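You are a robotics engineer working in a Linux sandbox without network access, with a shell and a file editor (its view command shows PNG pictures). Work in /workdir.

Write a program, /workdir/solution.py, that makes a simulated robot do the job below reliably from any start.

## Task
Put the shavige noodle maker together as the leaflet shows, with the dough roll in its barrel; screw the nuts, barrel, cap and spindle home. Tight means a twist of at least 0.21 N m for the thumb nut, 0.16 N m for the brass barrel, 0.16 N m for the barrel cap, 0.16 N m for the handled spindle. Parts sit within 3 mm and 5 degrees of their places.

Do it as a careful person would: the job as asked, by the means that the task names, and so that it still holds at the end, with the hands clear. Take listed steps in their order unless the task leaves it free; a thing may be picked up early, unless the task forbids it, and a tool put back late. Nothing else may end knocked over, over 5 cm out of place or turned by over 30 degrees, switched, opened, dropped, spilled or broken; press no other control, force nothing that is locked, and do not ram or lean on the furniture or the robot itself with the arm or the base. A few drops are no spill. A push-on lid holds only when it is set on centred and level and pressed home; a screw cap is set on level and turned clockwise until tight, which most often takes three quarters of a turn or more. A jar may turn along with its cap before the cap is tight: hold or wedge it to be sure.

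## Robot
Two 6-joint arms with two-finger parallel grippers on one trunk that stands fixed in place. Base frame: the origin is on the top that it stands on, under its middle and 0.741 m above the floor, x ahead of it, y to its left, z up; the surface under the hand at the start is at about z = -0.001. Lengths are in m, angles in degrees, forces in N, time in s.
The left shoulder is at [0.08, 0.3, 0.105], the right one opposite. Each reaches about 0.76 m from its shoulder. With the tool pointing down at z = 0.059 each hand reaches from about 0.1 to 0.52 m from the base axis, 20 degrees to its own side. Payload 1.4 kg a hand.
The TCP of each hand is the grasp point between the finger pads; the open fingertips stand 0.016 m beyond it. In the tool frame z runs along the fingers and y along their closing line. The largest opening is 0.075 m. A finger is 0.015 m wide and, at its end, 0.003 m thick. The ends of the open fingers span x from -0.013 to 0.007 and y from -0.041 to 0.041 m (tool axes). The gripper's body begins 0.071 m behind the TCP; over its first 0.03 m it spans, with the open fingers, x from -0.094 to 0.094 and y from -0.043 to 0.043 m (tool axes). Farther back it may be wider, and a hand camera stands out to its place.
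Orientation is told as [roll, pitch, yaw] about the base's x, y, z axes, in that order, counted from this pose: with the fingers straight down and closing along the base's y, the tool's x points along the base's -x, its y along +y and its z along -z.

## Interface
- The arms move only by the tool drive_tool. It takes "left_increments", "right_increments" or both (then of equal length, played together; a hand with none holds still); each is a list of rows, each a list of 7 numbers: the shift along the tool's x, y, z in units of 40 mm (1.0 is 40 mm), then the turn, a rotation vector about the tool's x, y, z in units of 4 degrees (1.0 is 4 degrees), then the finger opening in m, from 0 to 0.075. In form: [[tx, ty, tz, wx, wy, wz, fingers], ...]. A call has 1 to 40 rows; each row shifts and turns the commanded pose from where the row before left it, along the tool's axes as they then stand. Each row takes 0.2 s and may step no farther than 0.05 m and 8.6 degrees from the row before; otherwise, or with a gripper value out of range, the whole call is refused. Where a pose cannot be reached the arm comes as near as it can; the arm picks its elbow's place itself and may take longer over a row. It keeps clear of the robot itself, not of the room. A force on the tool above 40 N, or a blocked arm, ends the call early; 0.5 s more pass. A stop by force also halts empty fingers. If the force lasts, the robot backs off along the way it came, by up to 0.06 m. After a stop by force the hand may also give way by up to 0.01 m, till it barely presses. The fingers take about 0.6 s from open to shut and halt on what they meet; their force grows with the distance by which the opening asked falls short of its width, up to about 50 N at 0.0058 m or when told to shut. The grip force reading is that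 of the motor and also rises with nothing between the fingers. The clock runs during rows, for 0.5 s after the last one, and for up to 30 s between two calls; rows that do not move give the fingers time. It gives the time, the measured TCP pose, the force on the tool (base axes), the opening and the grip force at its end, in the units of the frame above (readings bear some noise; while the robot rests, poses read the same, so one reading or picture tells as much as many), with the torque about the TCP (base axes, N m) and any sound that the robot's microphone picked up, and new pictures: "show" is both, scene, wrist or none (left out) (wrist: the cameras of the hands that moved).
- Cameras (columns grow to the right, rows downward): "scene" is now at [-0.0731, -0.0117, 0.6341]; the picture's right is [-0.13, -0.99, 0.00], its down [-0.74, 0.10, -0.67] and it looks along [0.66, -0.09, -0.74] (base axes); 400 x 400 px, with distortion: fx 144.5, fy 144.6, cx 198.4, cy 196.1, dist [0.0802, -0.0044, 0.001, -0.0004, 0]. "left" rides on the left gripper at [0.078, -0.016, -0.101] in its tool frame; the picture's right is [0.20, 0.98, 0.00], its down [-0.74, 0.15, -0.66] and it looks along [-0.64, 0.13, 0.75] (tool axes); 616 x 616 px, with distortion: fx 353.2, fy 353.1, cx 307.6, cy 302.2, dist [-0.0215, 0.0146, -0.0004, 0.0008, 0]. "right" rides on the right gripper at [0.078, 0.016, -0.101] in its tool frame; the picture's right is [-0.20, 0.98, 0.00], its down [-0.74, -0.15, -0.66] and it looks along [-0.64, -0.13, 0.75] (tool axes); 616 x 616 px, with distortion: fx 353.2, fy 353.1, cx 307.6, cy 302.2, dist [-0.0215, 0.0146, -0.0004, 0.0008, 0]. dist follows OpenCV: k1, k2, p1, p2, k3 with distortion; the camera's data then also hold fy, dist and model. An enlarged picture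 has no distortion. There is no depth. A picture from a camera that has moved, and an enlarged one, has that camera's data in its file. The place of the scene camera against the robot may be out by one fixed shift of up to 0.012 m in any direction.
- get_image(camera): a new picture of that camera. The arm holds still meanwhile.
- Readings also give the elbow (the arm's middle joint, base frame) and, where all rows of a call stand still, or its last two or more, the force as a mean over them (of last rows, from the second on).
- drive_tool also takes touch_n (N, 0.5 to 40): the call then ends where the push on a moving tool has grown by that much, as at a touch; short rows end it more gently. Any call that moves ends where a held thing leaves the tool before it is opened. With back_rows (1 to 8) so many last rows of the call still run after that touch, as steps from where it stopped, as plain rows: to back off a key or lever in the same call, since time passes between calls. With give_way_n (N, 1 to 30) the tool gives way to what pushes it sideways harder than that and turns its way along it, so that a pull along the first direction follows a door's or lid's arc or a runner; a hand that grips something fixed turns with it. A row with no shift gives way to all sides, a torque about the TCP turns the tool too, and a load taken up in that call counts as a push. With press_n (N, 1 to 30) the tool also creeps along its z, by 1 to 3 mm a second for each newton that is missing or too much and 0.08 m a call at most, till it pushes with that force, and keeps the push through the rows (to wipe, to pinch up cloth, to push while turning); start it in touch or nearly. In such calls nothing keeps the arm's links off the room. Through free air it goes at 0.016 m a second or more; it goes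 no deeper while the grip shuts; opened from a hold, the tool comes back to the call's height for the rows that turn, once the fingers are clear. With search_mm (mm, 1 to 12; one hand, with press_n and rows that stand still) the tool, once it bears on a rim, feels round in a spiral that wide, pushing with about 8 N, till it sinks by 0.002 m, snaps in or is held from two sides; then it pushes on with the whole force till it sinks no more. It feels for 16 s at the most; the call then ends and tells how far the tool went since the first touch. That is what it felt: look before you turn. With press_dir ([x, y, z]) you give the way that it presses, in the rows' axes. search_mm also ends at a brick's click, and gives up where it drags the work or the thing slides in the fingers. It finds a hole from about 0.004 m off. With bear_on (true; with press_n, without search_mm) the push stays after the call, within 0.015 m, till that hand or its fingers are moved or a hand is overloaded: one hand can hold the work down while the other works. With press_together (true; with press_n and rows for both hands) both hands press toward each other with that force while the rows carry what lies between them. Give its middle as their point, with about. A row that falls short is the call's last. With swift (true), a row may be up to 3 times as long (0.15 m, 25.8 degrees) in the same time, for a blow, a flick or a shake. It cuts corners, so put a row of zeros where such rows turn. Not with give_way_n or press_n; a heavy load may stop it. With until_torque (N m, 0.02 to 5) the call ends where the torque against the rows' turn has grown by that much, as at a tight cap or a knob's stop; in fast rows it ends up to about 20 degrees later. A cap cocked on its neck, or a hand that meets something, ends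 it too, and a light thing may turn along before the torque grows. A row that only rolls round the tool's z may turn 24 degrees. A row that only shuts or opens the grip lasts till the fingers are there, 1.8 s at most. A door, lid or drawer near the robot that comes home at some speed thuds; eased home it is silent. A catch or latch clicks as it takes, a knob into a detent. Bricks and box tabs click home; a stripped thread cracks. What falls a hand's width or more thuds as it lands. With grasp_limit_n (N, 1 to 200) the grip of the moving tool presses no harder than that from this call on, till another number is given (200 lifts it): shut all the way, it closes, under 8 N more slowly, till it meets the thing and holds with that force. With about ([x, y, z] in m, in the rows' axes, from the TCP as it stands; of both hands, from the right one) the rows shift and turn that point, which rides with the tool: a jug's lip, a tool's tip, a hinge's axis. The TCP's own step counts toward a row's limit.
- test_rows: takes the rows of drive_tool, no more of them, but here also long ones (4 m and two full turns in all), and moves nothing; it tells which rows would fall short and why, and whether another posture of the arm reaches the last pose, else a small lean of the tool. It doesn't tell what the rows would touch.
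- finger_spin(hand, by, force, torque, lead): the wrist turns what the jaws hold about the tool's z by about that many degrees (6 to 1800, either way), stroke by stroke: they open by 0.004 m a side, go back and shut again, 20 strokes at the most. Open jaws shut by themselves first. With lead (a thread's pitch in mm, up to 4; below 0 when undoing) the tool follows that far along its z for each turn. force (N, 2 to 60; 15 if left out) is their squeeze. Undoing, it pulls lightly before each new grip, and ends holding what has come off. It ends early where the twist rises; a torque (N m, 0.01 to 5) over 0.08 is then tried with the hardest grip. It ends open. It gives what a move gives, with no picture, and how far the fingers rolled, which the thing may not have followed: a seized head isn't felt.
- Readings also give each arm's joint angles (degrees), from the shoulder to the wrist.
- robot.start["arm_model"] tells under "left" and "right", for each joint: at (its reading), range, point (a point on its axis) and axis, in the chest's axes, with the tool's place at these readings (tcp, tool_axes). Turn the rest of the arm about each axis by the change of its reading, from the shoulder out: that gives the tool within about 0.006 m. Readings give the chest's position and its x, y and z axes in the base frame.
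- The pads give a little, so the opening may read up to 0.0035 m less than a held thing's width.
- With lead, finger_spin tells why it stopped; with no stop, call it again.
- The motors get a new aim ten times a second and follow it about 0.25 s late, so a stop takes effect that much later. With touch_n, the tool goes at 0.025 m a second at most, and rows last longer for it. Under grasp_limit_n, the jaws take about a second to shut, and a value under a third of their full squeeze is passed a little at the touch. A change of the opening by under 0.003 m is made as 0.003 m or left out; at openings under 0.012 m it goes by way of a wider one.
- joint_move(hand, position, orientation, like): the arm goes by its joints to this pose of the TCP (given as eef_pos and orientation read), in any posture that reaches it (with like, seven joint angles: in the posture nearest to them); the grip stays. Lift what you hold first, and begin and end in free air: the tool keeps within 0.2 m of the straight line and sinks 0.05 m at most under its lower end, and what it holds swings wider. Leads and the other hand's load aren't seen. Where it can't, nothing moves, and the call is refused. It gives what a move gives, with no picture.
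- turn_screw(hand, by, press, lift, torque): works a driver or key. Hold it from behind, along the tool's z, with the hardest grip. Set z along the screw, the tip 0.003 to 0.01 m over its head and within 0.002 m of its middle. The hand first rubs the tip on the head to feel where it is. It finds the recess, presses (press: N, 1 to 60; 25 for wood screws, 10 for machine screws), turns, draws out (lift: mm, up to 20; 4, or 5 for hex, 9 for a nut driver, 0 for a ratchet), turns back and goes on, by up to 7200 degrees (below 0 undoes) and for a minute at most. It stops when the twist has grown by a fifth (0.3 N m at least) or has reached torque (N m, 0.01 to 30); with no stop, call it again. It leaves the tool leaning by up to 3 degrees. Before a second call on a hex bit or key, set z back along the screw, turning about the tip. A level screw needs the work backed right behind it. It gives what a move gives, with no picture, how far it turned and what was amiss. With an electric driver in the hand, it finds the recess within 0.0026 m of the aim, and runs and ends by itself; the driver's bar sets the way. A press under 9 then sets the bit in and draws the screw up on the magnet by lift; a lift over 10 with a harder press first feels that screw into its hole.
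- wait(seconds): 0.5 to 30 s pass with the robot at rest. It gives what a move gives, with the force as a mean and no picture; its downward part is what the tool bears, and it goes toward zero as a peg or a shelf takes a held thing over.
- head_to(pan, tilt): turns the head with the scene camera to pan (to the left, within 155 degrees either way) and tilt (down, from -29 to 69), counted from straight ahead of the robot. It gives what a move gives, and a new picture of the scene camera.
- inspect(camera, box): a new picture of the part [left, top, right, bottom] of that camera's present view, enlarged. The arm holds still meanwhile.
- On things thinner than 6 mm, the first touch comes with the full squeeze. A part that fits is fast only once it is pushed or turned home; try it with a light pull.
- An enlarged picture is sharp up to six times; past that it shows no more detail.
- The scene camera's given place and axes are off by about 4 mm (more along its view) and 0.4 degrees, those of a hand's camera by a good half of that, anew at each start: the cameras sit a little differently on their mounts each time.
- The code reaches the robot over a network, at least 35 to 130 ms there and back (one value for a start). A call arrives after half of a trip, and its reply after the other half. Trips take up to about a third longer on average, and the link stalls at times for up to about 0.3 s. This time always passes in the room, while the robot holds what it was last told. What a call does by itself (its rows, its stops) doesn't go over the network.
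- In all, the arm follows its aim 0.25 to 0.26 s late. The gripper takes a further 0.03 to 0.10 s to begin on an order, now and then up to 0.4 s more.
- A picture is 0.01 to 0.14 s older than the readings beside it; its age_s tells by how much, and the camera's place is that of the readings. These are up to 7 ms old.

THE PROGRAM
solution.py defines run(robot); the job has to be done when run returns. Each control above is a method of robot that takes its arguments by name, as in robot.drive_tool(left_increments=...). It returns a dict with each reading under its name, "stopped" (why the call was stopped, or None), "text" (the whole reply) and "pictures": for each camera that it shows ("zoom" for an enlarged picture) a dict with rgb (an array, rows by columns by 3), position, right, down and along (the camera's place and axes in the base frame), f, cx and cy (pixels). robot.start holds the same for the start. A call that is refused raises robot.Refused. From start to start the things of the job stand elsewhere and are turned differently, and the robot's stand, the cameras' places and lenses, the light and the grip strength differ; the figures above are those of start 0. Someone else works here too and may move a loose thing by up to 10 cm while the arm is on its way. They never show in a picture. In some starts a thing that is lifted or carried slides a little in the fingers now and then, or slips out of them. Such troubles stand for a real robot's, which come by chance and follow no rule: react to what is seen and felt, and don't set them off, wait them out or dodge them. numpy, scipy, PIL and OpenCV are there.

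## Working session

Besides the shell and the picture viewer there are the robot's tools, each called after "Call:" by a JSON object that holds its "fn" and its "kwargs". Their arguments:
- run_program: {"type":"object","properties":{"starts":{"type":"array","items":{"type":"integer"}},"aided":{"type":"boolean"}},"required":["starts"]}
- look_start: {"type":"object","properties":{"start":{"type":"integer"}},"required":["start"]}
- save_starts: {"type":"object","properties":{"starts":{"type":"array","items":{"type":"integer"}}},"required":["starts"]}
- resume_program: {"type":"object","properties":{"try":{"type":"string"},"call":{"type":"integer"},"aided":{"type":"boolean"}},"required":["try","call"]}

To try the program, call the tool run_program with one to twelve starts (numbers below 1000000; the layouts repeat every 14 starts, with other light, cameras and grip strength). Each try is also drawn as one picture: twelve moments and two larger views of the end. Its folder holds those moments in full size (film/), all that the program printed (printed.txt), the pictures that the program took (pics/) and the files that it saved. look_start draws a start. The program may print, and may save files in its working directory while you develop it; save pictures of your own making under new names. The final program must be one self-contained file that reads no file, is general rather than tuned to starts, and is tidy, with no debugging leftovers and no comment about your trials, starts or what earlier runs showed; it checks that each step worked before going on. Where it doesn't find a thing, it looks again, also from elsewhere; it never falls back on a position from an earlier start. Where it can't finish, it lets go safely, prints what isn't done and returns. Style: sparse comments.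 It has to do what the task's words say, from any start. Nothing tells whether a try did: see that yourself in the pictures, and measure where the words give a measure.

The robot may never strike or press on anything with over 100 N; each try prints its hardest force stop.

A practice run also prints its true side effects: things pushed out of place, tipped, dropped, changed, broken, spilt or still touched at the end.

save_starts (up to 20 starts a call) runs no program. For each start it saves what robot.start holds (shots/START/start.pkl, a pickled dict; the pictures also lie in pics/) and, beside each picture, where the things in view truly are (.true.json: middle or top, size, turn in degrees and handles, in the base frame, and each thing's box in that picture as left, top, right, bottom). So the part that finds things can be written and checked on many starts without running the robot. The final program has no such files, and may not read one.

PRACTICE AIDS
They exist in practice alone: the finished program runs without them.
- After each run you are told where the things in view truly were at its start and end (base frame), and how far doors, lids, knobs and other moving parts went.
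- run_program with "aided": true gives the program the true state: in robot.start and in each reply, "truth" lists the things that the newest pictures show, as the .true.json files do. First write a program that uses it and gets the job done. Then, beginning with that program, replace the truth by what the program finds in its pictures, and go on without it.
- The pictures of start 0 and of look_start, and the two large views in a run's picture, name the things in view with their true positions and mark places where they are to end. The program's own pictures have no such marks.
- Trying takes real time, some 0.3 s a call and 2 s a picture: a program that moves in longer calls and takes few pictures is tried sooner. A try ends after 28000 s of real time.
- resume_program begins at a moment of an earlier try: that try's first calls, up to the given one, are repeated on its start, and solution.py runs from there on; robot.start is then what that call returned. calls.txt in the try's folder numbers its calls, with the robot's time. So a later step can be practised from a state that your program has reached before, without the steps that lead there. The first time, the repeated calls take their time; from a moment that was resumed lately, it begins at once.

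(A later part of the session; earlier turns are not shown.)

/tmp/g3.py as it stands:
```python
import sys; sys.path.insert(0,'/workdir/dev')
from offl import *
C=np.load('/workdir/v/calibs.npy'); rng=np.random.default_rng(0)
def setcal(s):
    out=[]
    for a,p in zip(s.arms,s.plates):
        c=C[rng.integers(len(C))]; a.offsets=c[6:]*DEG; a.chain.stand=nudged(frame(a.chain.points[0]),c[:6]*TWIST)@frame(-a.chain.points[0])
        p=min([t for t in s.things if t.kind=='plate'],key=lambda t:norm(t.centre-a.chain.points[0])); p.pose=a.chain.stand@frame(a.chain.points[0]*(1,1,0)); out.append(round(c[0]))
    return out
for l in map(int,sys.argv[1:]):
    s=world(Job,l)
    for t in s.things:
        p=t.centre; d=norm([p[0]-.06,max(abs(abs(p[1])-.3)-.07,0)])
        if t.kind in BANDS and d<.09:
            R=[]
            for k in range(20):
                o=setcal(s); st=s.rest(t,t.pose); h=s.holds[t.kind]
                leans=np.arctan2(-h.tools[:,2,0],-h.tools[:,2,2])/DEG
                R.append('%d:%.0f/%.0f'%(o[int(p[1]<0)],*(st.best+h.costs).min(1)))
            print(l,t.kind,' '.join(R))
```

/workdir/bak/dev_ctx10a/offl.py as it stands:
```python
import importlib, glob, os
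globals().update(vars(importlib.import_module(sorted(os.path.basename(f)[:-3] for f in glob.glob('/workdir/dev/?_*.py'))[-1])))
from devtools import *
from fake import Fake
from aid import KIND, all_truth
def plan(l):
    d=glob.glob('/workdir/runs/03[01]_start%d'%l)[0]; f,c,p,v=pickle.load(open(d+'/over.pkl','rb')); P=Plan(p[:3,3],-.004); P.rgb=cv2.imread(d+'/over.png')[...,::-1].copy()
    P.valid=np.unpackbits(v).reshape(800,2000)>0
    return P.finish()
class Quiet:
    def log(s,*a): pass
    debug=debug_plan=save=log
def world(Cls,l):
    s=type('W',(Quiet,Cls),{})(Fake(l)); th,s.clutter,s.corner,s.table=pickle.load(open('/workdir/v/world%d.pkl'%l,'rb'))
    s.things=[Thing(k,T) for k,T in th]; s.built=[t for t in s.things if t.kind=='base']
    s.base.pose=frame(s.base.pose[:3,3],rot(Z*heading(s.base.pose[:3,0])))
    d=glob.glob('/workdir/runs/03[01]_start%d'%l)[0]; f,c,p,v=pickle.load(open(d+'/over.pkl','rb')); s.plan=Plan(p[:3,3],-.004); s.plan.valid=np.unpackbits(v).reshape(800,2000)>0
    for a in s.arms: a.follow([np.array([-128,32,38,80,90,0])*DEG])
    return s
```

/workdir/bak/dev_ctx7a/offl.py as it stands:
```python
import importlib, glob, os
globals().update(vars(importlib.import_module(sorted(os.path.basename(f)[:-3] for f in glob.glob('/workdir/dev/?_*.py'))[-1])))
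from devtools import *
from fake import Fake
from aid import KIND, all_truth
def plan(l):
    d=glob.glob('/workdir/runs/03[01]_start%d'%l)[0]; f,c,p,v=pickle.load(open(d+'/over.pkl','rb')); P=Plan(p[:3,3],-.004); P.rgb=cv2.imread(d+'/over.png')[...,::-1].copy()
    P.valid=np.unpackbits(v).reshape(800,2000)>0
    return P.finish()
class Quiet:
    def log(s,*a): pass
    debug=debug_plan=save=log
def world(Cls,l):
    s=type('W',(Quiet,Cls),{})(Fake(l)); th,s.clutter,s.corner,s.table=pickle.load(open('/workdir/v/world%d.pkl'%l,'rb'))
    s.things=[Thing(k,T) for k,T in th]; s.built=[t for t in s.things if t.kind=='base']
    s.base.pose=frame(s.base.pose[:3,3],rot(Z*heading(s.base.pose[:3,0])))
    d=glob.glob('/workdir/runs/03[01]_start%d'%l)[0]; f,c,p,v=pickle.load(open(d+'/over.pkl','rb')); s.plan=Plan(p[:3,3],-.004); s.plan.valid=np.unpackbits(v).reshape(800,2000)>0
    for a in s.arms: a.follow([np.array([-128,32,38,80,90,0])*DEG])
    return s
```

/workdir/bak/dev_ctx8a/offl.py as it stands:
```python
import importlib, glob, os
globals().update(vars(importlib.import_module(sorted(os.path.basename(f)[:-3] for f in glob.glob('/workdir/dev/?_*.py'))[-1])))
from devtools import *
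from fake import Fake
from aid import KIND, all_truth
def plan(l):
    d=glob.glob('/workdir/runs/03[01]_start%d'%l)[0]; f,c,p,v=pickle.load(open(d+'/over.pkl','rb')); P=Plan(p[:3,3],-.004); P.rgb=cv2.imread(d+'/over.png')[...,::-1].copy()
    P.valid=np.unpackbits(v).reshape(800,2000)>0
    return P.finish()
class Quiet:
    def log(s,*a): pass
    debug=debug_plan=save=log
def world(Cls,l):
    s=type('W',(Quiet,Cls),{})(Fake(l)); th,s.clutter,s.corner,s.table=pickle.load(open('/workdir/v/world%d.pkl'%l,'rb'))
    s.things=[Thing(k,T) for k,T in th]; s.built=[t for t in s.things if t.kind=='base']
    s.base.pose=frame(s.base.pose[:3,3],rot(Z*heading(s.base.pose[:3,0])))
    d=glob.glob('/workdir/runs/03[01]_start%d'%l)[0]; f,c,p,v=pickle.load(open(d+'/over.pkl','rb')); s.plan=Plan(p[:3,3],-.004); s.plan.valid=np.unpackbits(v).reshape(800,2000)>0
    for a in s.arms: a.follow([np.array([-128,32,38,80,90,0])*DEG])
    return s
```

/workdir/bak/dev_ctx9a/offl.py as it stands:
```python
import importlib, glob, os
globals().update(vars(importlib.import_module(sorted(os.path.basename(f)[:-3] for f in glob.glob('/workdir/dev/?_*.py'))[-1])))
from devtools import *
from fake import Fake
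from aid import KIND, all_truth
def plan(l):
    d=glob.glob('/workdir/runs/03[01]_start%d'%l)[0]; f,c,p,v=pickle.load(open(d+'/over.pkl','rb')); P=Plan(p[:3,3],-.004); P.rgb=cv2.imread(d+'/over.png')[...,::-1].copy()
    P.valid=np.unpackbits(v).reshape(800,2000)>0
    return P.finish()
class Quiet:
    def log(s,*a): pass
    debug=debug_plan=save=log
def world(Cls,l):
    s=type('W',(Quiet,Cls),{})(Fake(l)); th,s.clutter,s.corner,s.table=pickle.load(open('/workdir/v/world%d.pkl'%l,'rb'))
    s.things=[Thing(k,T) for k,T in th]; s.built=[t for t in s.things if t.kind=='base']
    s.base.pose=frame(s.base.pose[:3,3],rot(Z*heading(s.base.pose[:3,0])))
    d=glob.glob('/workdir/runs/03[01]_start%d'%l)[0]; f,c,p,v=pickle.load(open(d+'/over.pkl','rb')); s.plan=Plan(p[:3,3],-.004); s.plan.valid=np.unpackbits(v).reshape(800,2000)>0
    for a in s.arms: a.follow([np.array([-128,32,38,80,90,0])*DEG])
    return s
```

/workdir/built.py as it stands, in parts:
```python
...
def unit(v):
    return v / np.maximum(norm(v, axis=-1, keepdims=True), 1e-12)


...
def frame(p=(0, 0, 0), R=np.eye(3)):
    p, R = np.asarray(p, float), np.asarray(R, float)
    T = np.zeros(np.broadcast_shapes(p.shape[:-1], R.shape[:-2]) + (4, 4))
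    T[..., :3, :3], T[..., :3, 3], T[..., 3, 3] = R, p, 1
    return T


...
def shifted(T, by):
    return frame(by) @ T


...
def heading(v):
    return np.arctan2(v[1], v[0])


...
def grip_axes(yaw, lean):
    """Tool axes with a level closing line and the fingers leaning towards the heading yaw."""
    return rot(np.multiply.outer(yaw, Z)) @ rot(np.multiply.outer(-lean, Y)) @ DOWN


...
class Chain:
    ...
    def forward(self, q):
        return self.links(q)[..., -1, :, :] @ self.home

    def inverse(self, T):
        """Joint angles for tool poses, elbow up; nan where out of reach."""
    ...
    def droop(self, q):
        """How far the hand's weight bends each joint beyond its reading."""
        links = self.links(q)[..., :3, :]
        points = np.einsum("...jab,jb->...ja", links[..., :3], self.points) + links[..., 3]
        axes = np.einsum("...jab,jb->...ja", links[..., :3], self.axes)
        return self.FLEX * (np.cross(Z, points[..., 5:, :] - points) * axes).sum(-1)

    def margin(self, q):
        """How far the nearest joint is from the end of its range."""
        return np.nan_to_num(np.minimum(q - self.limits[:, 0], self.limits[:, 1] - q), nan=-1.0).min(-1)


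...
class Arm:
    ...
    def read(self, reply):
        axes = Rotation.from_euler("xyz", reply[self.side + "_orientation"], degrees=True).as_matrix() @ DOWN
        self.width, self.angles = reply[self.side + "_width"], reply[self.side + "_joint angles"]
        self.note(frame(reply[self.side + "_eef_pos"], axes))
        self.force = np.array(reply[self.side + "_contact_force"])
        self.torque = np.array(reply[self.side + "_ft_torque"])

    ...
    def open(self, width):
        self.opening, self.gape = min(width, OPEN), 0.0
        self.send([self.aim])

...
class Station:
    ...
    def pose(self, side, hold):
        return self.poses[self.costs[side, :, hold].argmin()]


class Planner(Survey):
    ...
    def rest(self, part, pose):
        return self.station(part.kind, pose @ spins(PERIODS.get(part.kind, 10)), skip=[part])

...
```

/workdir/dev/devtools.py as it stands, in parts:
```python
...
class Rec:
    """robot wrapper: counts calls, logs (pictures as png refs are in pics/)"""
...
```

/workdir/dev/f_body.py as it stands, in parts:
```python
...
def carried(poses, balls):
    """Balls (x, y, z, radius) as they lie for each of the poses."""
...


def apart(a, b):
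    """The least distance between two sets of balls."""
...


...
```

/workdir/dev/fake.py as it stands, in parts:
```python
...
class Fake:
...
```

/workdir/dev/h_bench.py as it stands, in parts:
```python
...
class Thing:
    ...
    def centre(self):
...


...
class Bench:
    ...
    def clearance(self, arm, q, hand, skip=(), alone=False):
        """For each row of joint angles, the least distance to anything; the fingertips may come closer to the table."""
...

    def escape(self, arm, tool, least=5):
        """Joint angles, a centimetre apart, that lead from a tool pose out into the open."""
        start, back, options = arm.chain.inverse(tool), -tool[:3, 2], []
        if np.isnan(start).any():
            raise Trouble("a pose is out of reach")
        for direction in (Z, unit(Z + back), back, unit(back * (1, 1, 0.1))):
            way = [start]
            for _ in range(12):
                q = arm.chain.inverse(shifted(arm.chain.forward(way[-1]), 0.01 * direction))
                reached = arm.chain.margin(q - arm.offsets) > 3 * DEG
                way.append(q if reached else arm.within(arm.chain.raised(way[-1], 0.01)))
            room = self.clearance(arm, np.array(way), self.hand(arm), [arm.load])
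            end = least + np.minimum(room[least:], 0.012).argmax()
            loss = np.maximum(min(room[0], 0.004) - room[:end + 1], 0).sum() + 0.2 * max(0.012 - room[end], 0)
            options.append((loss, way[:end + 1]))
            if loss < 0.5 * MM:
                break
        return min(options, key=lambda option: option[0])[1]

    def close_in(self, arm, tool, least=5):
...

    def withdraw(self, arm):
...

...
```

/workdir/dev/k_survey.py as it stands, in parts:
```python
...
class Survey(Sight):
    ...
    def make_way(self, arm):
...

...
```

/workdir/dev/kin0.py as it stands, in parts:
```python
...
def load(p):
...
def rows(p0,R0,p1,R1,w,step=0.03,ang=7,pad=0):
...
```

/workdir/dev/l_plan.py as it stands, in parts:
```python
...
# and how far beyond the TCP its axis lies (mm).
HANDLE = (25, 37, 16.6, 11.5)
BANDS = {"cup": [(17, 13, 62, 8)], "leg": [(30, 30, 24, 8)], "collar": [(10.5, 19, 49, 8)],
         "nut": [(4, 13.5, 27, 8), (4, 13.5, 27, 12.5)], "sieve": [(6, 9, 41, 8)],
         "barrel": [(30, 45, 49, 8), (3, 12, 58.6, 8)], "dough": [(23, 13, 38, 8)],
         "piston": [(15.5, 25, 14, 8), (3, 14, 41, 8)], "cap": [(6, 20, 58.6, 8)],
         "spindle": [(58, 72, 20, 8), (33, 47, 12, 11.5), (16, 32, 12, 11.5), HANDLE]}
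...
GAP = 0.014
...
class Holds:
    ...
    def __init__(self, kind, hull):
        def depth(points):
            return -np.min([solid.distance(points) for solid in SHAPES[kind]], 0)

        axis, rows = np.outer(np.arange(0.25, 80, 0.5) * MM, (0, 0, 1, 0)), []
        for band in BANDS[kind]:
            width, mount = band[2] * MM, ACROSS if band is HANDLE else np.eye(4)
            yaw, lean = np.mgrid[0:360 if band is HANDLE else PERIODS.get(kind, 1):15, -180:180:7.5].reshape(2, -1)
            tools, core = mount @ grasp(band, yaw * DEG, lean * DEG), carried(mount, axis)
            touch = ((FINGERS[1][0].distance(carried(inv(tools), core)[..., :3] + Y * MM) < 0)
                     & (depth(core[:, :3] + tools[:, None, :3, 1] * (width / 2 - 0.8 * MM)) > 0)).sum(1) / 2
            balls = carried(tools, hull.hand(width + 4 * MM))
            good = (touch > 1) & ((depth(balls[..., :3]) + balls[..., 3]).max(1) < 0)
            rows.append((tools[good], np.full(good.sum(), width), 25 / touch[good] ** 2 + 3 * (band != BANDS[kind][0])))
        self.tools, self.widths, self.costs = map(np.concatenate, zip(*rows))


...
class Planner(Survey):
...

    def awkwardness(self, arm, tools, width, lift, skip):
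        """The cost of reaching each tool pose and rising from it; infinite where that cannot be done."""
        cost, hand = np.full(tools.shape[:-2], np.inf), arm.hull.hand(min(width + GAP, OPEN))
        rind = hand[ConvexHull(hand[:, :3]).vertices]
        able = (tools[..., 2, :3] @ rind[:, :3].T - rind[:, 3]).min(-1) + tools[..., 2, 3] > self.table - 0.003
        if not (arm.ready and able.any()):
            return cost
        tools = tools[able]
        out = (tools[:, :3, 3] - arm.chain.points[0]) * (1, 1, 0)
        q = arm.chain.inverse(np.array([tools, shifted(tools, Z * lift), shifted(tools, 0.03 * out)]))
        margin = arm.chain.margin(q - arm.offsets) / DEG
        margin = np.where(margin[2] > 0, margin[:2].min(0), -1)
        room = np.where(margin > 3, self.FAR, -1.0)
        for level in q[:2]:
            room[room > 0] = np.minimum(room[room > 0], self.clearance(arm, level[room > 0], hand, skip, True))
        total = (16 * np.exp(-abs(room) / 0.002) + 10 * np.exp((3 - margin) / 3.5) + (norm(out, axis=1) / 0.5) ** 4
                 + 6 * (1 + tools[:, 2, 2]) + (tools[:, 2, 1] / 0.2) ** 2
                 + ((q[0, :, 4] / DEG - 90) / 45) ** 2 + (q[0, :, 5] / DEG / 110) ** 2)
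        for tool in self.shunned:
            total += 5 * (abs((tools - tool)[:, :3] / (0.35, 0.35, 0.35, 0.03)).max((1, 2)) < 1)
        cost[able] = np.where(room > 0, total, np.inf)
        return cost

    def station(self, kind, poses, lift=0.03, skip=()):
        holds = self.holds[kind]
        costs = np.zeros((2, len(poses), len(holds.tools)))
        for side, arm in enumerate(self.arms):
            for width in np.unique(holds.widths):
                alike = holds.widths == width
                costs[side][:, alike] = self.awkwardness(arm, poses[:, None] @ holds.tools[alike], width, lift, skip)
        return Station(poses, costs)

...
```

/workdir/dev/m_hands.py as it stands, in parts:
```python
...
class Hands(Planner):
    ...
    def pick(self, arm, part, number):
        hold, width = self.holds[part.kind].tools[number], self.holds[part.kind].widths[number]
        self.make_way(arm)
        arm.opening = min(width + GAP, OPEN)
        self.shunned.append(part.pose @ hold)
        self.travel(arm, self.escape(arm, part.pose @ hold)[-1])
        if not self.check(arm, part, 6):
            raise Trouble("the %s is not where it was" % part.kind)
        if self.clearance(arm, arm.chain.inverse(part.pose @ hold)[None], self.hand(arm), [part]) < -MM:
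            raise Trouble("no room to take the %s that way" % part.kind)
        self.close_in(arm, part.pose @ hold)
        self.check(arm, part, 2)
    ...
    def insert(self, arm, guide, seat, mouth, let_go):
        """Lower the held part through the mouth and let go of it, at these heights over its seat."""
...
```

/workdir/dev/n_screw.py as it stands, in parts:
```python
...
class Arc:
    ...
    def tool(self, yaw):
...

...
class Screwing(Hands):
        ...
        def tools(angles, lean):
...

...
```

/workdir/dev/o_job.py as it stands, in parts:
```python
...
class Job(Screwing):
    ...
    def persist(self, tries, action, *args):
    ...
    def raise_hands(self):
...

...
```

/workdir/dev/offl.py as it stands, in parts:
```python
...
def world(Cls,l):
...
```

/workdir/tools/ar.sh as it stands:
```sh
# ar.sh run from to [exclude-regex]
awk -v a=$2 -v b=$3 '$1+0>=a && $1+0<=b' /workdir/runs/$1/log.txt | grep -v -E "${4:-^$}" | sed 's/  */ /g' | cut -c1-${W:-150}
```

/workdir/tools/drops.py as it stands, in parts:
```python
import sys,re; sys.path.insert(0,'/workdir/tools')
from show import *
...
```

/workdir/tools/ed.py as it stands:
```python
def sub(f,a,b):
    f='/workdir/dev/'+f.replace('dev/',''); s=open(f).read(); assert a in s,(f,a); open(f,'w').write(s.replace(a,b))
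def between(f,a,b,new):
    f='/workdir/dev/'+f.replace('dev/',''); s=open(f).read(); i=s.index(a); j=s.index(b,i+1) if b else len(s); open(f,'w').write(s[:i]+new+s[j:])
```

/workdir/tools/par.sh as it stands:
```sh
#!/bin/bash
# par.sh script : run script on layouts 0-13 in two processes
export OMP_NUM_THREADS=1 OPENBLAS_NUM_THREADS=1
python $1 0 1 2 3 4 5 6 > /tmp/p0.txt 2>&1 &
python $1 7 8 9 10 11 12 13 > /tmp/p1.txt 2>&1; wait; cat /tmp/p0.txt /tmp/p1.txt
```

```bash
cd /workdir && cat > /tmp/e2.py <<'E'
import sys; sys.path.insert(0,'/workdir/tools')
from ed import *
sub('h_bench.py','''    def escape(self, arm''','''    def upward(self, tools):
        """The way up from tool poses; it slants away from an arm's foot that is near."""
        rays = (tools[..., None, :3, 3] - self.feet[:, :3]) * (1, 1, 0)
        return Z + 0.6 * unit((rays * (norm(rays, axis=-1, keepdims=True) < 0.09)).sum(-2))

    def escape(self, arm''')
sub('h_bench.py','for direction in (Z, unit(Z + back)','for direction in (unit(self.upward(tool)), unit(Z + back)')
sub('l_plan.py','''        q = arm.chain.inverse(np.array([tools, shifted(tools, Z * lift), shifted(tools, 0.03 * out)]))''',
'''        q = arm.chain.inverse(shifted(tools, np.array([0 * out, lift * self.upward(tools), 0.03 * out])))''')
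E
python /tmp/e2.py; export OMP_NUM_THREADS=1; (python /tmp/g3.py 6 8 4 & python /tmp/g3.py 2 7; wait) 2>&1 | tail -20; python - <<'E'
import json,glob
for s in (6,20,8,22):
  for f in glob.glob('/workdir/shots/%d/pics/*scene*.true.json'%s):
    d=json.load(open(f))
    for t in (d if isinstance(d,list) else d.get('things')):
        if 'nut' in t['name'] or 'cap' in t['name']: print(s,{k:v for k,v in t.items() if k!='box'})
E
```

```text
6 nut 0:inf/inf 6:inf/6 7:inf/4 1:12/4 -2:inf/9 -16:7/4 6:inf/6 8:inf/7 8:inf/10 -9:14/3 7:7/4 -4:3/4 -1:inf/inf 1:8/4 -20:inf/7 0:inf/4 1:12/inf -3:inf/10 1:12/8 -15:inf/5
8 cap -3:2/2 7:3/6 -4:3/6 8:inf/4 5:3/inf 2:2/2 -15:10/2 8:2/4 -8:10/2 -16:7/2 -8:2/2 -1:2/2 -16:2/6 1:3/6 14:3/5 7:10/6 -1:3/3 -4:2/5 -6:inf/inf -4:inf/2
8 leg -4:4/3 3:19/3 1:11/3 6:19/3 -20:2/3 -16:2/3 7:19/3 1:11/4 -13:3/3 2:15/3 -1:19/3 -16:2/3 -6:5/3 1:10/7 -4:4/3 -9:4/3 14:inf/3 -4:8/3 1:11/3 -20:2/3
2 sieve 8:inf/1 7:inf/1 -13:inf/1 1:inf/1 -6:inf/1 -6:inf/1 -6:inf/1 2:inf/1 1:inf/1 -6:inf/1 -5:inf/1 1:inf/1 14:inf/1 -3:inf/1 2:inf/1 -2:inf/1 14:inf/1 1:inf/1 7:inf/1 -4:inf/1
2 nut -3:2/2 7:3/8 -4:3/6 8:6/11 5:3/6 2:2/6 -15:4/1 8:2/8 -8:3/1 -16:3/1 -8:2/1 -1:3/3 -16:3/1 1:2/6 14:2/11 7:3/7 -1:2/6 -4:3/2 -6:13/1 -4:6/1
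7 nut -4:2/4 3:4/4 1:3/inf 6:7/5 -20:1/5 -16:2/6 7:6/6 1:3/inf -13:1/6 2:3/5 -1:4/9 -16:2/6 -6:2/6 1:3/inf -4:2/3 -9:2/6 14:8/13 -4:3/6 1:3/6 -20:1/4
6 {'name': 'thumb nut', 'centre': [0.092, 0.182, -0.001], 'size': [0.028, 0.027, 0.016], 'yaw': 137.0, 'tilt': 0, 'foot_top_z': [-0.009, 0.007]}
6 {'name': 'thumb nut', 'centre': [0.451, 0.062, -0.001], 'size': [0.028, 0.027, 0.016], 'yaw': -53.0, 'tilt': 0, 'foot_top_z': [-0.009, 0.007]}
6 {'name': 'thumb nut', 'centre': [0.141, 0.12, -0.001], 'size': [0.028, 0.027, 0.016], 'yaw': 67.0, 'tilt': 0, 'foot_top_z': [-0.009, 0.007]}
6 {'name': 'barrel cap', 'centre': [0.369, -0.335, 0.012], 'size': [0.059, 0.059, 0.041], 'yaw': 101.0, 'tilt': 0, 'foot_top_z': [-0.009, 0.032]}
8 {'name': 'thumb nut', 'centre': [0.267, 0.072, 0.006], 'size': [0.028, 0.027, 0.016], 'yaw': 172.0, 'tilt': 0, 'foot_top_z': [-0.002, 0.014]}
8 {'name': 'thumb nut', 'centre': [0.169, 0.087, 0.006], 'size': [0.028, 0.027, 0.016], 'yaw': -132.0, 'tilt': 0, 'foot_top_z': [-0.002, 0.014]}
8 {'name': 'thumb nut', 'centre': [0.15, -0.133, 0.006], 'size': [0.028, 0.027, 0.016], 'yaw': -47.0, 'tilt': 0, 'foot_top_z': [-0.002, 0.014]}
8 {'name': 'barrel cap', 'centre': [0.059, -0.164, 0.018], 'size': [0.059, 0.059, 0.041], 'yaw': -30.0, 'tilt': 0, 'foot_top_z': [-0.002, 0.039]}
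```

```bash
cd /workdir && python - <<'E'
s=open('/tmp/g3.py').read()
s=s.replace("if t.kind in BANDS and d<.09:","if t.kind in BANDS and d<.065:\n            t.pose[:3,3]={6:(.092,.182,s.table),8:(.059,-.164,s.table)}[l]; t.pose[:3,:3]=np.eye(3); print(s.table)").replace('range(20)','range(60)')
open('/tmp/g4.py','w').write(s)
E
export OMP_NUM_THREADS=1; (python /tmp/g4.py 6 & python /tmp/g4.py 8; wait) 2>&1 | tail -20
```

```text
-0.00039338452228815417
8 cap 8:2/5 7:3/inf -13:inf/10 1:2/inf -6:2/3 -6:2/inf -6:2/inf 2:inf/4 1:inf/14 -6:2/inf -5:6/8 1:2/inf 14:2/1 -3:inf/1 2:2/4 -2:2/2 14:2/1 1:3/14 7:2/8 -4:2/5 -3:2/1 7:2/8 -4:2/13 8:inf/5 5:3/inf 2:2/3 -15:inf/6 8:2/5 -8:13/1 -16:5/5 -8:2/1 -1:2/1 -16:2/inf 1:2/8 14:2/1 7:13/8 -1:2/15 -4:2/inf -6:15/inf -4:inf/1 -9:2/inf -16:3/inf -6:2/inf -5:2/13 -1:2/1 -4:2/inf 2:6/9 5:2/inf 1:2/7 -5:13/8 -6:2/2 2:2/9 -5:2/3 13:2/7 -5:2/13 1:2/inf 7:inf/8 -6:2/3 2:2/9 -13:2/10
-0.008294437356529944
6 nut 0:inf/inf 6:inf/5 7:14/3 1:6/5 -2:inf/7 -16:2/4 6:inf/3 8:inf/7 8:inf/10 -9:17/3 7:6/5 -4:5/5 -1:inf/inf 1:5/7 -20:9/6 0:inf/7 1:6/inf -3:inf/7 1:6/9 -15:inf/7 -1:inf/7 1:5/10 1:5/4 14:inf/inf 3:14/5 -20:9/10 7:13/3 -6:9/inf 2:9/7 4:6/3 0:inf/7 1:6/8 -5:15/2 -8:inf/5 0:inf/inf 2:9/9 -4:inf/5 1:6/3 13:inf/3 14:inf/10 -4:5/3 3:14/3 1:6/3 6:inf/5 -20:9/5 -16:inf/3 7:6/7 1:6/5 -13:13/5 2:9/5 -1:inf/7 -16:inf/5 -6:16/4 1:6/inf -4:5/5 -9:17/4 14:inf/8 -4:17/5 1:6/7 -20:9/3
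```

```bash
cd /workdir && cat > /tmp/g5.py <<'E'
exec(open('/tmp/g3.py').read().split('for l in map')[0])
l=6; s=world(Job,l)
t=min([t for t in s.things if t.kind=='nut'],key=lambda t:t.centre[0]); t.pose=frame((.092,.182,s.table)); h=s.holds['nut']
leans=np.arctan2(-h.tools[:,2,0],-h.tools[:,2,2])/DEG
for k in range(40):
    o=setcal(s); st=s.rest(t,t.pose)
    if st.best.min()<1e9: continue
    for arm in s.arms:
        print(k,arm.side,o,arm.offsets/DEG)
        tools=(st.poses[:,None]@h.tools).reshape(-1,4,4); L=np.tile(leans,len(st.poses)); q=arm.chain.inverse(tools); m=arm.chain.margin(q-arm.offsets)/DEG
        ok=(m>1.5)&(abs(L)<70); q,tools,L,m=q[ok],tools[ok],L[ok],m[ok]
        for w in (.041,.06):
            hand=arm.hull.hand(w); kn=KNUCKLES+FINGER_DOTS[-1][0]-hand[0]; kn=np.vstack([kn,kn*(1,-1,1,1)])
            g=apart(carried(inv(arm.chain.stand)@arm.chain.forward(q-arm.offsets-arm.chain.droop(q)),kn),s.feet)
            f=s.feet; s.feet=f+(9,0,0,0); c=s.clearance(arm,q,hand,[t],True); s.feet=f
            for i in np.argsort(-np.minimum(g,c))[:3]: print('    w',w,'lean %.0f yaw %.0f margin %.1f guard %.1f other %.1f'%(L[i],heading(np.cross(tools[i,:3,1],Z))/DEG,m[i],g[i]/MM,c[i]/MM))
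E
OMP_NUM_THREADS=1 python /tmp/g5.py
```

```text
0 left [0, 8] [ 0.    0.14  0.94 -1.19 -2.9  -1.06]
    w 0.041 lean -7 yaw -40 margin 31.6 guard 11.2 other -1.2
    w 0.041 lean -7 yaw -40 margin 31.7 guard 11.7 other -1.2
    w 0.041 lean -0 yaw -30 margin 27.0 guard 0.8 other -1.6
    w 0.06 lean -0 yaw -30 margin 27.0 guard 3.3 other 0.8
    w 0.06 lean -0 yaw -30 margin 27.0 guard 3.3 other 0.8
    w 0.06 lean -7 yaw -20 margin 29.5 guard 2.3 other -0.5
0 right [0, 8] [ 0.   -0.05  0.1   2.01  1.3  -1.93]
    w 0.041 lean 45 yaw 110 margin 65.4 guard -2.6 other 3.1
    w 0.041 lean 38 yaw 110 margin 69.6 guard -3.7 other 2.0
    w 0.041 lean 52 yaw 110 margin 57.0 guard -1.1 other -3.8
    w 0.06 lean 45 yaw 110 margin 65.4 guard 1.4 other 3.1
    w 0.06 lean 38 yaw 110 margin 69.6 guard 0.4 other 2.0
    w 0.06 lean 30 yaw 110 margin 59.6 guard -0.5 other 3.8
12 left [-1, 14] [-0.   -0.06  0.18 -0.63 -2.11 -0.41]
    w 0.041 lean -7 yaw -40 margin 31.1 guard 9.0 other -1.2
    w 0.041 lean -7 yaw -40 margin 31.2 guard 9.5 other -1.2
    w 0.041 lean -0 yaw -30 margin 26.4 guard -1.3 other -1.0
    w 0.06 lean -0 yaw -30 margin 26.4 guard 1.4 other 1.4
    w 0.06 lean -0 yaw -30 margin 26.4 guard 1.4 other 1.4
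    w 0.06 lean -7 yaw -20 margin 29.0 guard 0.2 other 0.2
12 right [-1, 14] [-0.   -0.06  0.11  4.49 -1.6  -1.46]
    w 0.041 lean 45 yaw 130 margin 55.3 guard -3.8 other -1.2
    w 0.041 lean -15 yaw -30 margin 8.3 guard -3.8 other -3.3
    w 0.041 lean 52 yaw 130 margin 49.3 guard -2.3 other -3.8
    w 0.06 lean 45 yaw 140 margin 49.9 guard -0.4 other 9.0
    w 0.06 lean 45 yaw 130 margin 55.3 guard 0.5 other -1.2
    w 0.06 lean 38 yaw 140 margin 55.7 guard -1.4 other 9.0
23 left [14, 8] [-0.   -0.26  0.56  4.16 -1.66 -1.65]
    w 0.041 lean -15 yaw -50 margin 33.9 guard 23.1 other -1.0
    w 0.041 lean -15 yaw -50 margin 33.9 guard 21.9 other -1.9
    w 0.041 lean -7 yaw -50 margin 32.3 guard 17.8 other -2.2
    w 0.06 lean -15 yaw -50 margin 33.9 guard 24.5 other -2.0
    w 0.06 lean -7 yaw -50 margin 32.3 guard 19.2 other -2.2
    w 0.06 lean -7 yaw -50 margin 32.2 guard 18.6 other -2.4
23 right [14, 8] [ 0.   -0.05  0.1   2.01  1.3  -1.93]
    w 0.041 lean 45 yaw 110 margin 65.4 guard -2.6 other 3.1
    w 0.041 lean 38 yaw 110 margin 69.6 guard -3.7 other 2.0
    w 0.041 lean 52 yaw 110 margin 57.0 guard -1.1 other -3.8
    w 0.06 lean 45 yaw 110 margin 65.4 guard 1.4 other 3.1
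    w 0.06 lean 38 yaw 110 margin 69.6 guard 0.4 other 2.0
    w 0.06 lean 30 yaw 110 margin 59.6 guard -0.5 other 3.8
34 left [0, 14] [ 0.    0.14  0.94 -1.19 -2.9  -1.06]
    w 0.041 lean -7 yaw -40 margin 31.6 guard 11.2 other -1.2
    w 0.041 lean -7 yaw -40 margin 31.7 guard 11.7 other -1.2
    w 0.041 lean -0 yaw -30 margin 27.0 guard 0.8 other -1.6
    w 0.06 lean -0 yaw -30 margin 27.0 guard 3.3 other 0.8
    w 0.06 lean -0 yaw -30 margin 27.0 guard 3.3 other 0.8
    w 0.06 lean -7 yaw -20 margin 29.5 guard 2.3 other -0.5
34 right [0, 14] [-0.   -0.26  0.56  4.16 -1.66 -1.65]
    w 0.041 lean 45 yaw 140 margin 49.9 guard -1.5 other 3.9
    w 0.041 lean -7 yaw -30 margin 6.0 guard -2.3 other -1.6
    w 0.041 lean 38 yaw 140 margin 55.5 guard -2.8 other 2.5
    w 0.06 lean 45 yaw 140 margin 49.9 guard 2.3 other 9.0
    w 0.06 lean 38 yaw 140 margin 55.5 guard 1.3 other 8.5
    w 0.06 lean 45 yaw 140 margin 50.1 guard -0.4 other 7.4
```

```bash
cd /workdir && cat > /tmp/probe3.py <<'E'
import sys; sys.path.insert(0,'/workdir/dev')
from o_job import *
from devtools import *
class E(Job,Debug): pass
def guard(s,arm,q,w):
    hand=arm.hull.hand(w); kn=KNUCKLES+FINGER_DOTS[-1][0]-hand[0]; kn=np.vstack([kn,kn*(1,-1,1,1)])
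    return apart(carried(arm.chain.forward(q),kn),s.feet)/MM
def run(robot):
    s=E(Rec(robot)); s.raise_hands(); arm=s.arms[1]; s.make_way(arm)
    for r in (.05,.046,.042):
        d=unit(np.array([.55,-.83,0])); tool=frame(np.array([.06,.23,.055])+r*d,grip_axes(heading(-d),40*DEG)); tool=tool@frame((2.3*MM,0,-6.7*MM))
        if r<.045: tool=shifted(tool,.003*Z)
        arm.opening=OPEN
        try:
            s.close_in(arm,tool); arm.open(.02)
            print('r',r,'guard open',guard(s,arm,arm.aim,OPEN).round(1),'shut',guard(s,arm,arm.aim,arm.width).round(1))
            for name,v in (('up',Z),('away',d),('in',-d),('down',-Z),('none',0*Z)):
                for step in (.001,.008):
                    if hasattr(robot,'test_rows'):
                        t=robot.test_rows(right_increments=[[*(arm.tool[:3,:3].T@v*step/.04),0,0,0,.02]]*3)['text']; print('  ',name,step,t[:90])
            s.withdraw(arm); print('withdrawn')
        except Trouble as t: print('trouble',t); arm.opening=OPEN; s.persist(3,lambda:s.withdraw(arm))
E
cd /tmp && python - <<'E'
import sys; sys.path.insert(0,'/workdir/dev')
from probe3 import *
from fake import Fake
run(Fake(0))
E
```

```text
r 0.05 guard open 7.7 shut -3.9
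withdrawn
r 0.046 guard open 5.2 shut -7.3
withdrawn
r 0.042 guard open 3.7 shut -9.2
withdrawn
```

```bash
cd /workdir && cp /tmp/probe3.py solution.py && python - <<'E'
import pickle
for k,T in pickle.load(open('/workdir/v/world0.pkl','rb'))[0]: print(k,(T[:3,3]*1000).round())
E
```

```text
plate [ 60. 300.   0.]
plate [  60. -300.    0.]
base [328. -45.   2.]
saucer [ 452. -193.    3.]
collar [479. 185.   1.]
barrel [ 532. -405.   32.]
cap [ 150. -187.    2.]
holder [ 466. -327.    3.]
spindle [ 228. -299.   11.]
leg [177.  12.   2.]
leg [254. 282.   2.]
leg [475.  83.   2.]
piston [ 397. -317.    3.]
cup [ 340. -188.    2.]
dough [ 484. -153.    2.]
sieve [ 322. -447.    3.]
nut [191.  86.   2.]
nut [ 204. -100.    2.]
nut [323. 139.   2.]
```

Call:
{"fn": "run_program", "kwargs": {"starts": [0], "aided": true}}

```text
start 0: the program ran to its end; ended at 36 s after 36 calls; force stops 0; side effects: none; picture: runs/044_start0/film.png
truly, at the start (base frame, m): steel catch cup middle [0.34, -0.192, 0.014], turned 87.0 degrees; teak leg middle [0.177, 0.008, 0.029], turned 170.0 degrees; teak leg middle [0.254, 0.278, 0.029], turned -34.0 degrees; teak leg middle [0.476, 0.079, 0.029], turned -93.0 degrees; three-armed collar middle [0.462, 0.184, 0.009], turned 80.0 degrees; noodle sieve middle [0.323, -0.452, 0.005], turned -163.0 degrees; steamed dough roll middle [0.482, -0.155, 0.019], turned 80.0 degrees; teak piston middle [0.398, -0.321, 0.011], turned 92.0 degrees; thumb nut middle [0.19, 0.081, 0.007], turned 49.0 degrees; thumb nut middle [0.323, 0.135, 0.007], turned 34.0 degrees; thumb nut middle [0.204, -0.104, 0.007], turned -110.0 degrees; brass barrel middle [0.5, -0.427, 0.026], turned -151.0 degrees; barrel cap middle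 [0.149, -0.191, 0.019], turned -68.0 degrees; handled spindle middle [0.192, -0.314, 0.009], turned -76.0 degrees; masoor dal cup middle [0.345, 0.345, 0.019], turned 87.0 degrees; window cup lid middle [0.425, 0.341, 0.009], turned 87.0 degrees
truly, at the end (base frame, m): teak leg middle [0.177, 0.008, 0.029], turned 170.0 degrees; teak leg middle [0.254, 0.278, 0.029], turned -34.0 degrees; teak leg middle [0.476, 0.079, 0.029], turned -93.0 degrees; three-armed collar middle [0.462, 0.184, 0.009], turned 80.0 degrees; steamed dough roll middle [0.482, -0.155, 0.019], turned 80.0 degrees; thumb nut middle [0.19, 0.081, 0.007], turned 49.0 degrees; thumb nut middle [0.204, -0.104, 0.007], turned -110.0 degrees; brass barrel middle [0.5, -0.427, 0.026], turned -151.0 degrees; barrel cap middle [0.149, -0.191, 0.019], turned -68.0 degrees; handled spindle middle [0.192, -0.314, 0.009], turned -76.0 degrees; urad dal cup middle [0.265, 0.349, 0.019], turned 87.0 degrees; masoor dal cup middle [0.345, 0.345, 0.019], turned 87.0 degrees; cumin cup middle [0.269, 0.429, 0.019], turned 87.0 degrees; press base middle [0.329, -0.049, 0.046], turned -93.0 degrees; turmeric cup middle [0.349, 0.425, 0.019], turned 87.0 degrees; window cup lid middle [0.425, 0.341, 0.009], turned 87.0 degrees
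r 0.05 guard open 7.7 shut -4.0
   up 0.001 every row is in reach
   up 0.008 every row is in reach
   away 0.001 every row is in reach
   away 0.008 every row is in reach
   in 0.001 every row is in reach
   in 0.008 every row is in reach
   down 0.001 every row is in reach
   down 0.008 every row is in reach
   none 0.001 every row is in reach
   none 0.008 every row is in reach
withdrawn
trouble the right arm comes too near the robot
r 0.042 guard open 2.5 shut -10.0
   up 0.001 every row is in reach
   up 0.008 every row is in reach
   away 0.001 every row is in reach
   away 0.008 every row is in reach
   in 0.001 every row is in reach
   in 0.008 every row is in reach
   down 0.001 every row is in reach
   down 0.008 every row is in reach
   none 0.001 every row is in reach
   none 0.008 every row is in reach
withdrawn
```

```bash
cd /workdir && cp tools/sol_dev.py solution.py && cat > /tmp/e3.py <<'E'
import sys; sys.path.insert(0,'/workdir/tools')
from ed import *
sub('l_plan.py','''HANDLE = (25, 37, 16.6, 11.5)
''','''HANDLE = (25, 37, 16.6, 11.5)
WIDE_OPEN = (4, 13.5, 27, 12.5)
''')
sub('l_plan.py','[(4, 13.5, 27, 8), (4, 13.5, 27, 12.5)]','[(4, 13.5, 27, 8), WIDE_OPEN]')
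sub('l_plan.py','''            rows.append((tools[good], np.full(good.sum(), width), 25 / touch[good] ** 2 + 3 * (band != BANDS[kind][0])))
        self.tools, self.widths, self.costs = map(np.concatenate, zip(*rows))''',
'''            sizes = np.outer((width, OPEN if band is WIDE_OPEN else min(width + GAP, OPEN)), good[good])
            rows.append((tools[good], *sizes, 25 / touch[good] ** 2 + 3 * (band != BANDS[kind][0])))
        self.tools, self.widths, self.openings, self.costs = map(np.concatenate, zip(*rows))''')
sub('l_plan.py','def awkwardness(self, arm, tools, width, lift, skip)','def awkwardness(self, arm, tools, opening, lift, skip)')
sub('l_plan.py','arm.hull.hand(min(width + GAP, OPEN))','arm.hull.hand(opening)')
sub('l_plan.py','''            for width in np.unique(holds.widths):
                alike = holds.widths == width
                costs[side][:, alike] = self.awkwardness(arm, poses[:, None] @ holds.tools[alike], width, lift, skip)''',
'''            for opening in np.unique(holds.openings):
                alike = holds.openings == opening
                costs[side][:, alike] = self.awkwardness(arm, poses[:, None] @ holds.tools[alike], opening, lift, skip)''')
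sub('m_hands.py','arm.opening = min(width + GAP, OPEN)','arm.opening = self.holds[part.kind].openings[number]')
E
python /tmp/e3.py; export OMP_NUM_THREADS=1; python /tmp/g4.py 6
```

```text
-0.008294437356529944
6 nut 0:19/7 6:inf/5 7:6/3 1:6/5 -2:9/5 -16:2/4 6:inf/3 8:7/7 8:9/6 -9:4/3 7:5/5 -4:5/5 -1:15/10 1:5/5 -20:4/6 0:19/5 1:6/10 -3:8/6 1:6/7 -15:5/5 -1:15/5 1:5/7 1:5/4 14:18/7 3:14/5 -20:4/6 7:6/3 -6:6/10 2:9/5 4:6/3 0:19/5 1:6/6 -5:10/2 -8:4/5 0:19/7 2:9/7 -4:14/5 1:6/3 13:15/3 14:18/10 -4:5/3 3:14/3 1:6/3 6:inf/5 -20:4/5 -16:4/3 7:5/5 1:6/5 -13:4/5 2:9/5 -1:15/6 -16:4/5 -6:5/4 1:6/9 -4:5/5 -9:4/4 14:15/7 -4:9/5 1:6/5 -20:4/3
```

```bash
cd /workdir && (timeout 1200 tools/par.sh tools/dry.py > /tmp/dry.txt 2>&1 &) ; sh tools/ar.sh 042_start20 695 800 'miss|arrived|target|side ' | cut -c1-120 | head -110
```

```text
699 1296s shut 11.2
705 1311s held spindle score 0.66 seen 0.34 [ 0.66 -0.28 0.85 0.25 -0.65 -0.15]
706 1311s cross spindle score 0.52 seen 0.83 [-1.8 -0.44 -0.1 -0.55 2.12 1.03]
708 1313s held spindle score 0.65 seen 0.25 [-0.5 -1.65 -0.13 -1.07 0.3 1.54]
709 1313s cross spindle score 0.47 seen 0.77 [-2.57 -0.58 0.67 -0.58 2.71 -1.17]
709 1313s align [ 5.1 5.4 3.76 2.84 -3.84 -0. ]
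711 1314s held spindle score 0.69 seen 0.32 [ 9.75 5.14 0.83 4.12 -8.79 -1.74]
712 1314s cross spindle score 0.49 seen 0.81 [-5.18 -1.2 -1.48 -1.07 4.38 1.04]
712 1314s align [-3.78 -3.16 0.19 -3.42 3.98 0.01]
714 1315s held spindle score 0.61 seen 0.26 [ 5.14 0.28 0.83 0.41 -4.5 0.77]
715 1315s cross spindle score 0.52 seen 0.78 [-4.96 -1.17 -0.34 -0.96 4.25 -0.7 ]
715 1315s align [ 0.53 2.2 4.66 1.22 0.22 -0. ]
717 1316s held spindle score 0.60 seen 0.33 [-1.51 -2.24 0.05 -1.77 1.4 1.84]
718 1316s cross spindle score 0.44 seen 0.81 [-1.35 -0.29 0.72 -0.37 1.85 -1.14]
718 1316s align [ 1.82 2.16 0.46 1.79 -1.18 -0. ]
720 1318s held spindle score 0.59 seen 0.33 [ 0.85 0.83 0.18 0.61 -0.73 -0.91]
721 1318s cross spindle score 0.51 seen 0.77 [-3.29 -0.72 0.18 -0.5 2.43 -1.19]
721 1318s align [ 3.27 0.55 0.35 0.42 -1.91 0. ]
723 1319s held spindle score 0.59 seen 0.33 [ 2.4 1.34 -0.26 0.84 -1.76 0.58]
724 1319s cross spindle score 0.52 seen 0.84 [ 1.63 0.4 0.6 0.33 -1.37 -0.36]
724 1319s align [-3.73 -1.04 0.59 -0.86 3.78 -0.01]
726 1320s held spindle score 0.61 seen 0.25 [-2.54 -2.14 -0.46 -1.56 2.39 2.26]
727 1320s cross spindle score 0.47 seen 0.77 [-1.05 -0.23 0.86 -0.29 1.49 -1.37]
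727 1320s align [ 4.46 3.89 4.12 2.78 -3.6 0. ]
729 1321s held spindle score 0.64 seen 0.33 [ 3.84 2.65 -0.26 2.32 -4.43 -1.76]
730 1321s cross spindle score 0.54 seen 0.81 [-0.09 -0.02 0.2 -0.06 0.26 0.73]
730 1321s align [-3.34 -1.7 -0.08 -1.87 3.86 -0.01]
732 1322s held spindle score 0.63 seen 0.25 [-2.28 -2.05 -0.45 -1.66 2.26 2.04]
733 1322s cross spindle score 0.46 seen 0.82 [ 0.47 0.1 0.93 0.08 -0.37 -1.82]
733 1322s align [ 3.01 3.43 2.08 2.16 -1.39 -0. ]
735 1324s held spindle score 0.61 seen 0.33 [ 1.7 1.78 -0.6 1.51 -2.21 -1.05]
736 1324s cross spindle score 0.54 seen 0.83 [-0.01 -0. 0.12 -0.14 0.62 0.89]
736 1324s align [-1.37 -2.02 0.08 -1.01 1.96 0. ]
738 1325s held spindle score 0.66 seen 0.29 [-1.94 -1.78 -0.44 -1.34 1.55 2. ]
739 1325s cross spindle score 0.48 seen 0.80 [-2.12 -0.45 0.78 -0.51 2.58 -1.18]
739 1325s align [ 4.72 3.22 1.41 2.23 -4.1 -0. ]
741 1326s held spindle score 0.62 seen 0.34 [ 4.25 2.3 -0.07 2.05 -4.82 -1.61]
742 1326s cross spindle score 0.53 seen 0.81 [-0.15 -0.03 0.27 -0.05 0.33 0.69]
742 1326s align [-4.31 -1.96 -0.53 -2.06 3.96 -0.01]
744 1327s held spindle score 0.57 seen 0.34 [-4.68 -2.17 -1.22 -1.58 4.01 2.23]
745 1327s cross spindle score 0.47 seen 0.80 [ 0.54 0.11 1.22 -0.11 0.51 -1.54]
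745 1327s align [ 4.81 3.64 1.13 1.88 -3.98 -0. ]
747 1328s held spindle score 0.59 seen 0.33 [ 3.96 2.19 0.02 1.65 -4.37 -1.16]
748 1328s cross spindle score 0.53 seen 0.82 [ 0.09 0.02 0.2 -0.06 0.26 0.42]
748 1328s align [-3.57 -1.42 -1.21 -1.58 3.58 0. ]
749 1330s TROUBLE the spindle will not line up
755 1354s held spindle score 0.59 seen 0.34 [-0.43 -0.42 1.79 1.38 1.33 0.36]
756 1356s set down [-2.75 -6.02 -1.72 -1.24 1.23 -0.1 ]
760 1359s check spindle score 0.54 seen 0.71 [ 4.7 6.69 -5.45 -1.22 -4.32 0.19]
760 1359s move spindle goal 1 lean 90.0 12.0 cost 4.29 3.12 11.48 0.0
762 1378s check spindle score 0.63 seen 0.94 [ 0.01 1.61 5.38 -1.15 3.86 -0.64]
764 1380s check spindle score 0.59 seen 0.73 [-1.54 -0.83 0.81 -0.31 0.07 0.02]
766 1383s shut 11.1
772 1398s held spindle score 0.70 seen 0.52 [ 0.83 -0.03 0.27 0.05 -0.31 0.59]
773 1398s cross spindle score 0.46 seen 0.93 [-2.21 -1.16 -0.17 -0.99 1.87 0.21]
776 1400s held spindle score 0.74 seen 0.46 [0.03 0.4 0.27 0.43 0.36 0.24]
777 1400s cross spindle score 0.46 seen 0.82 [-3.78 -1.85 0.23 -1.76 3.53 0.65]
777 1400s align [ 4.95 2.35 7.09 2.33 -4.72 0.01]
779 1402s held spindle score 0.77 seen 0.46 [ 1.78 0.48 0.03 0.02 -0.88 -0.96]
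780 1402s cross spindle score 0.46 seen 0.85 [ 2.19 1.06 -0.68 0.89 -1.83 0.36]
780 1402s align [-1.21 -0.59 7.91 -0.5 0.93 -0. ]
782 1403s held spindle score 0.74 seen 0.45 [-0.82 0.03 0.62 0.47 0.08 -0.34]
783 1403s cross spindle score 0.46 seen 0.82 [-3.22 -1.58 -0.03 -1.45 2.93 0.44]
783 1403s align [ 4.37 2.05 7.33 1.88 -3.97 -0.01]
785 1404s held spindle score 0.78 seen 0.45 [ 7.5 3.37 0.28 2.5 -5.96 -0.93]
786 1404s cross spindle score 0.47 seen 0.85 [-2.99 -1.47 -0.54 -1.34 2.66 0.52]
786 1404s align [-1.66 -0.71 7.68 -0.49 1.36 -0. ]
788 1405s held spindle score 0.74 seen 0.45 [-1.28 -0.09 0.42 0.47 0.5 -0.29]
789 1405s cross spindle score 0.45 seen 0.84 [-2.63 -1.31 -0.18 -1.23 2.45 0.34]
789 1405s align [ 3.72 1.74 7.43 1.62 -3.38 -0.01]
791 1407s held spindle score 0.77 seen 0.44 [ 7.29 3.3 0.38 2.51 -5.9 -0.97]
792 1407s cross spindle score 0.48 seen 0.85 [-3.39 -1.7 -0.56 -1.51 2.98 0.42]
792 1407s align [-1.35 -0.55 7.7 -0.38 1.16 -0. ]
794 1408s held spindle score 0.74 seen 0.45 [-0.85 0.09 0.43 0.61 0.2 0. ]
795 1408s cross spindle score 0.46 seen 0.82 [-3.25 -1.65 0.44 -1.24 2.41 0.27]
795 1408s align [ 4.29 2.16 6.85 1.68 -3.38 -0.01]
797 1409s held spindle score 0.73 seen 0.57 [ 5.45 2.32 0.09 1.77 -4.53 -0.3 ]
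798 1409s cross spindle score 0.50 seen 0.94 [ 0.02 0.01 -0.43 0. -0. -0.13]
798 1409s align [-6.14 -1.8 -9.51 -2.49 5.98 -0.01]
800 1410s held spindle score 0.72 seen 0.56 [ 0.02 0.07 0.44 0.05 -0.03 0.06]
```

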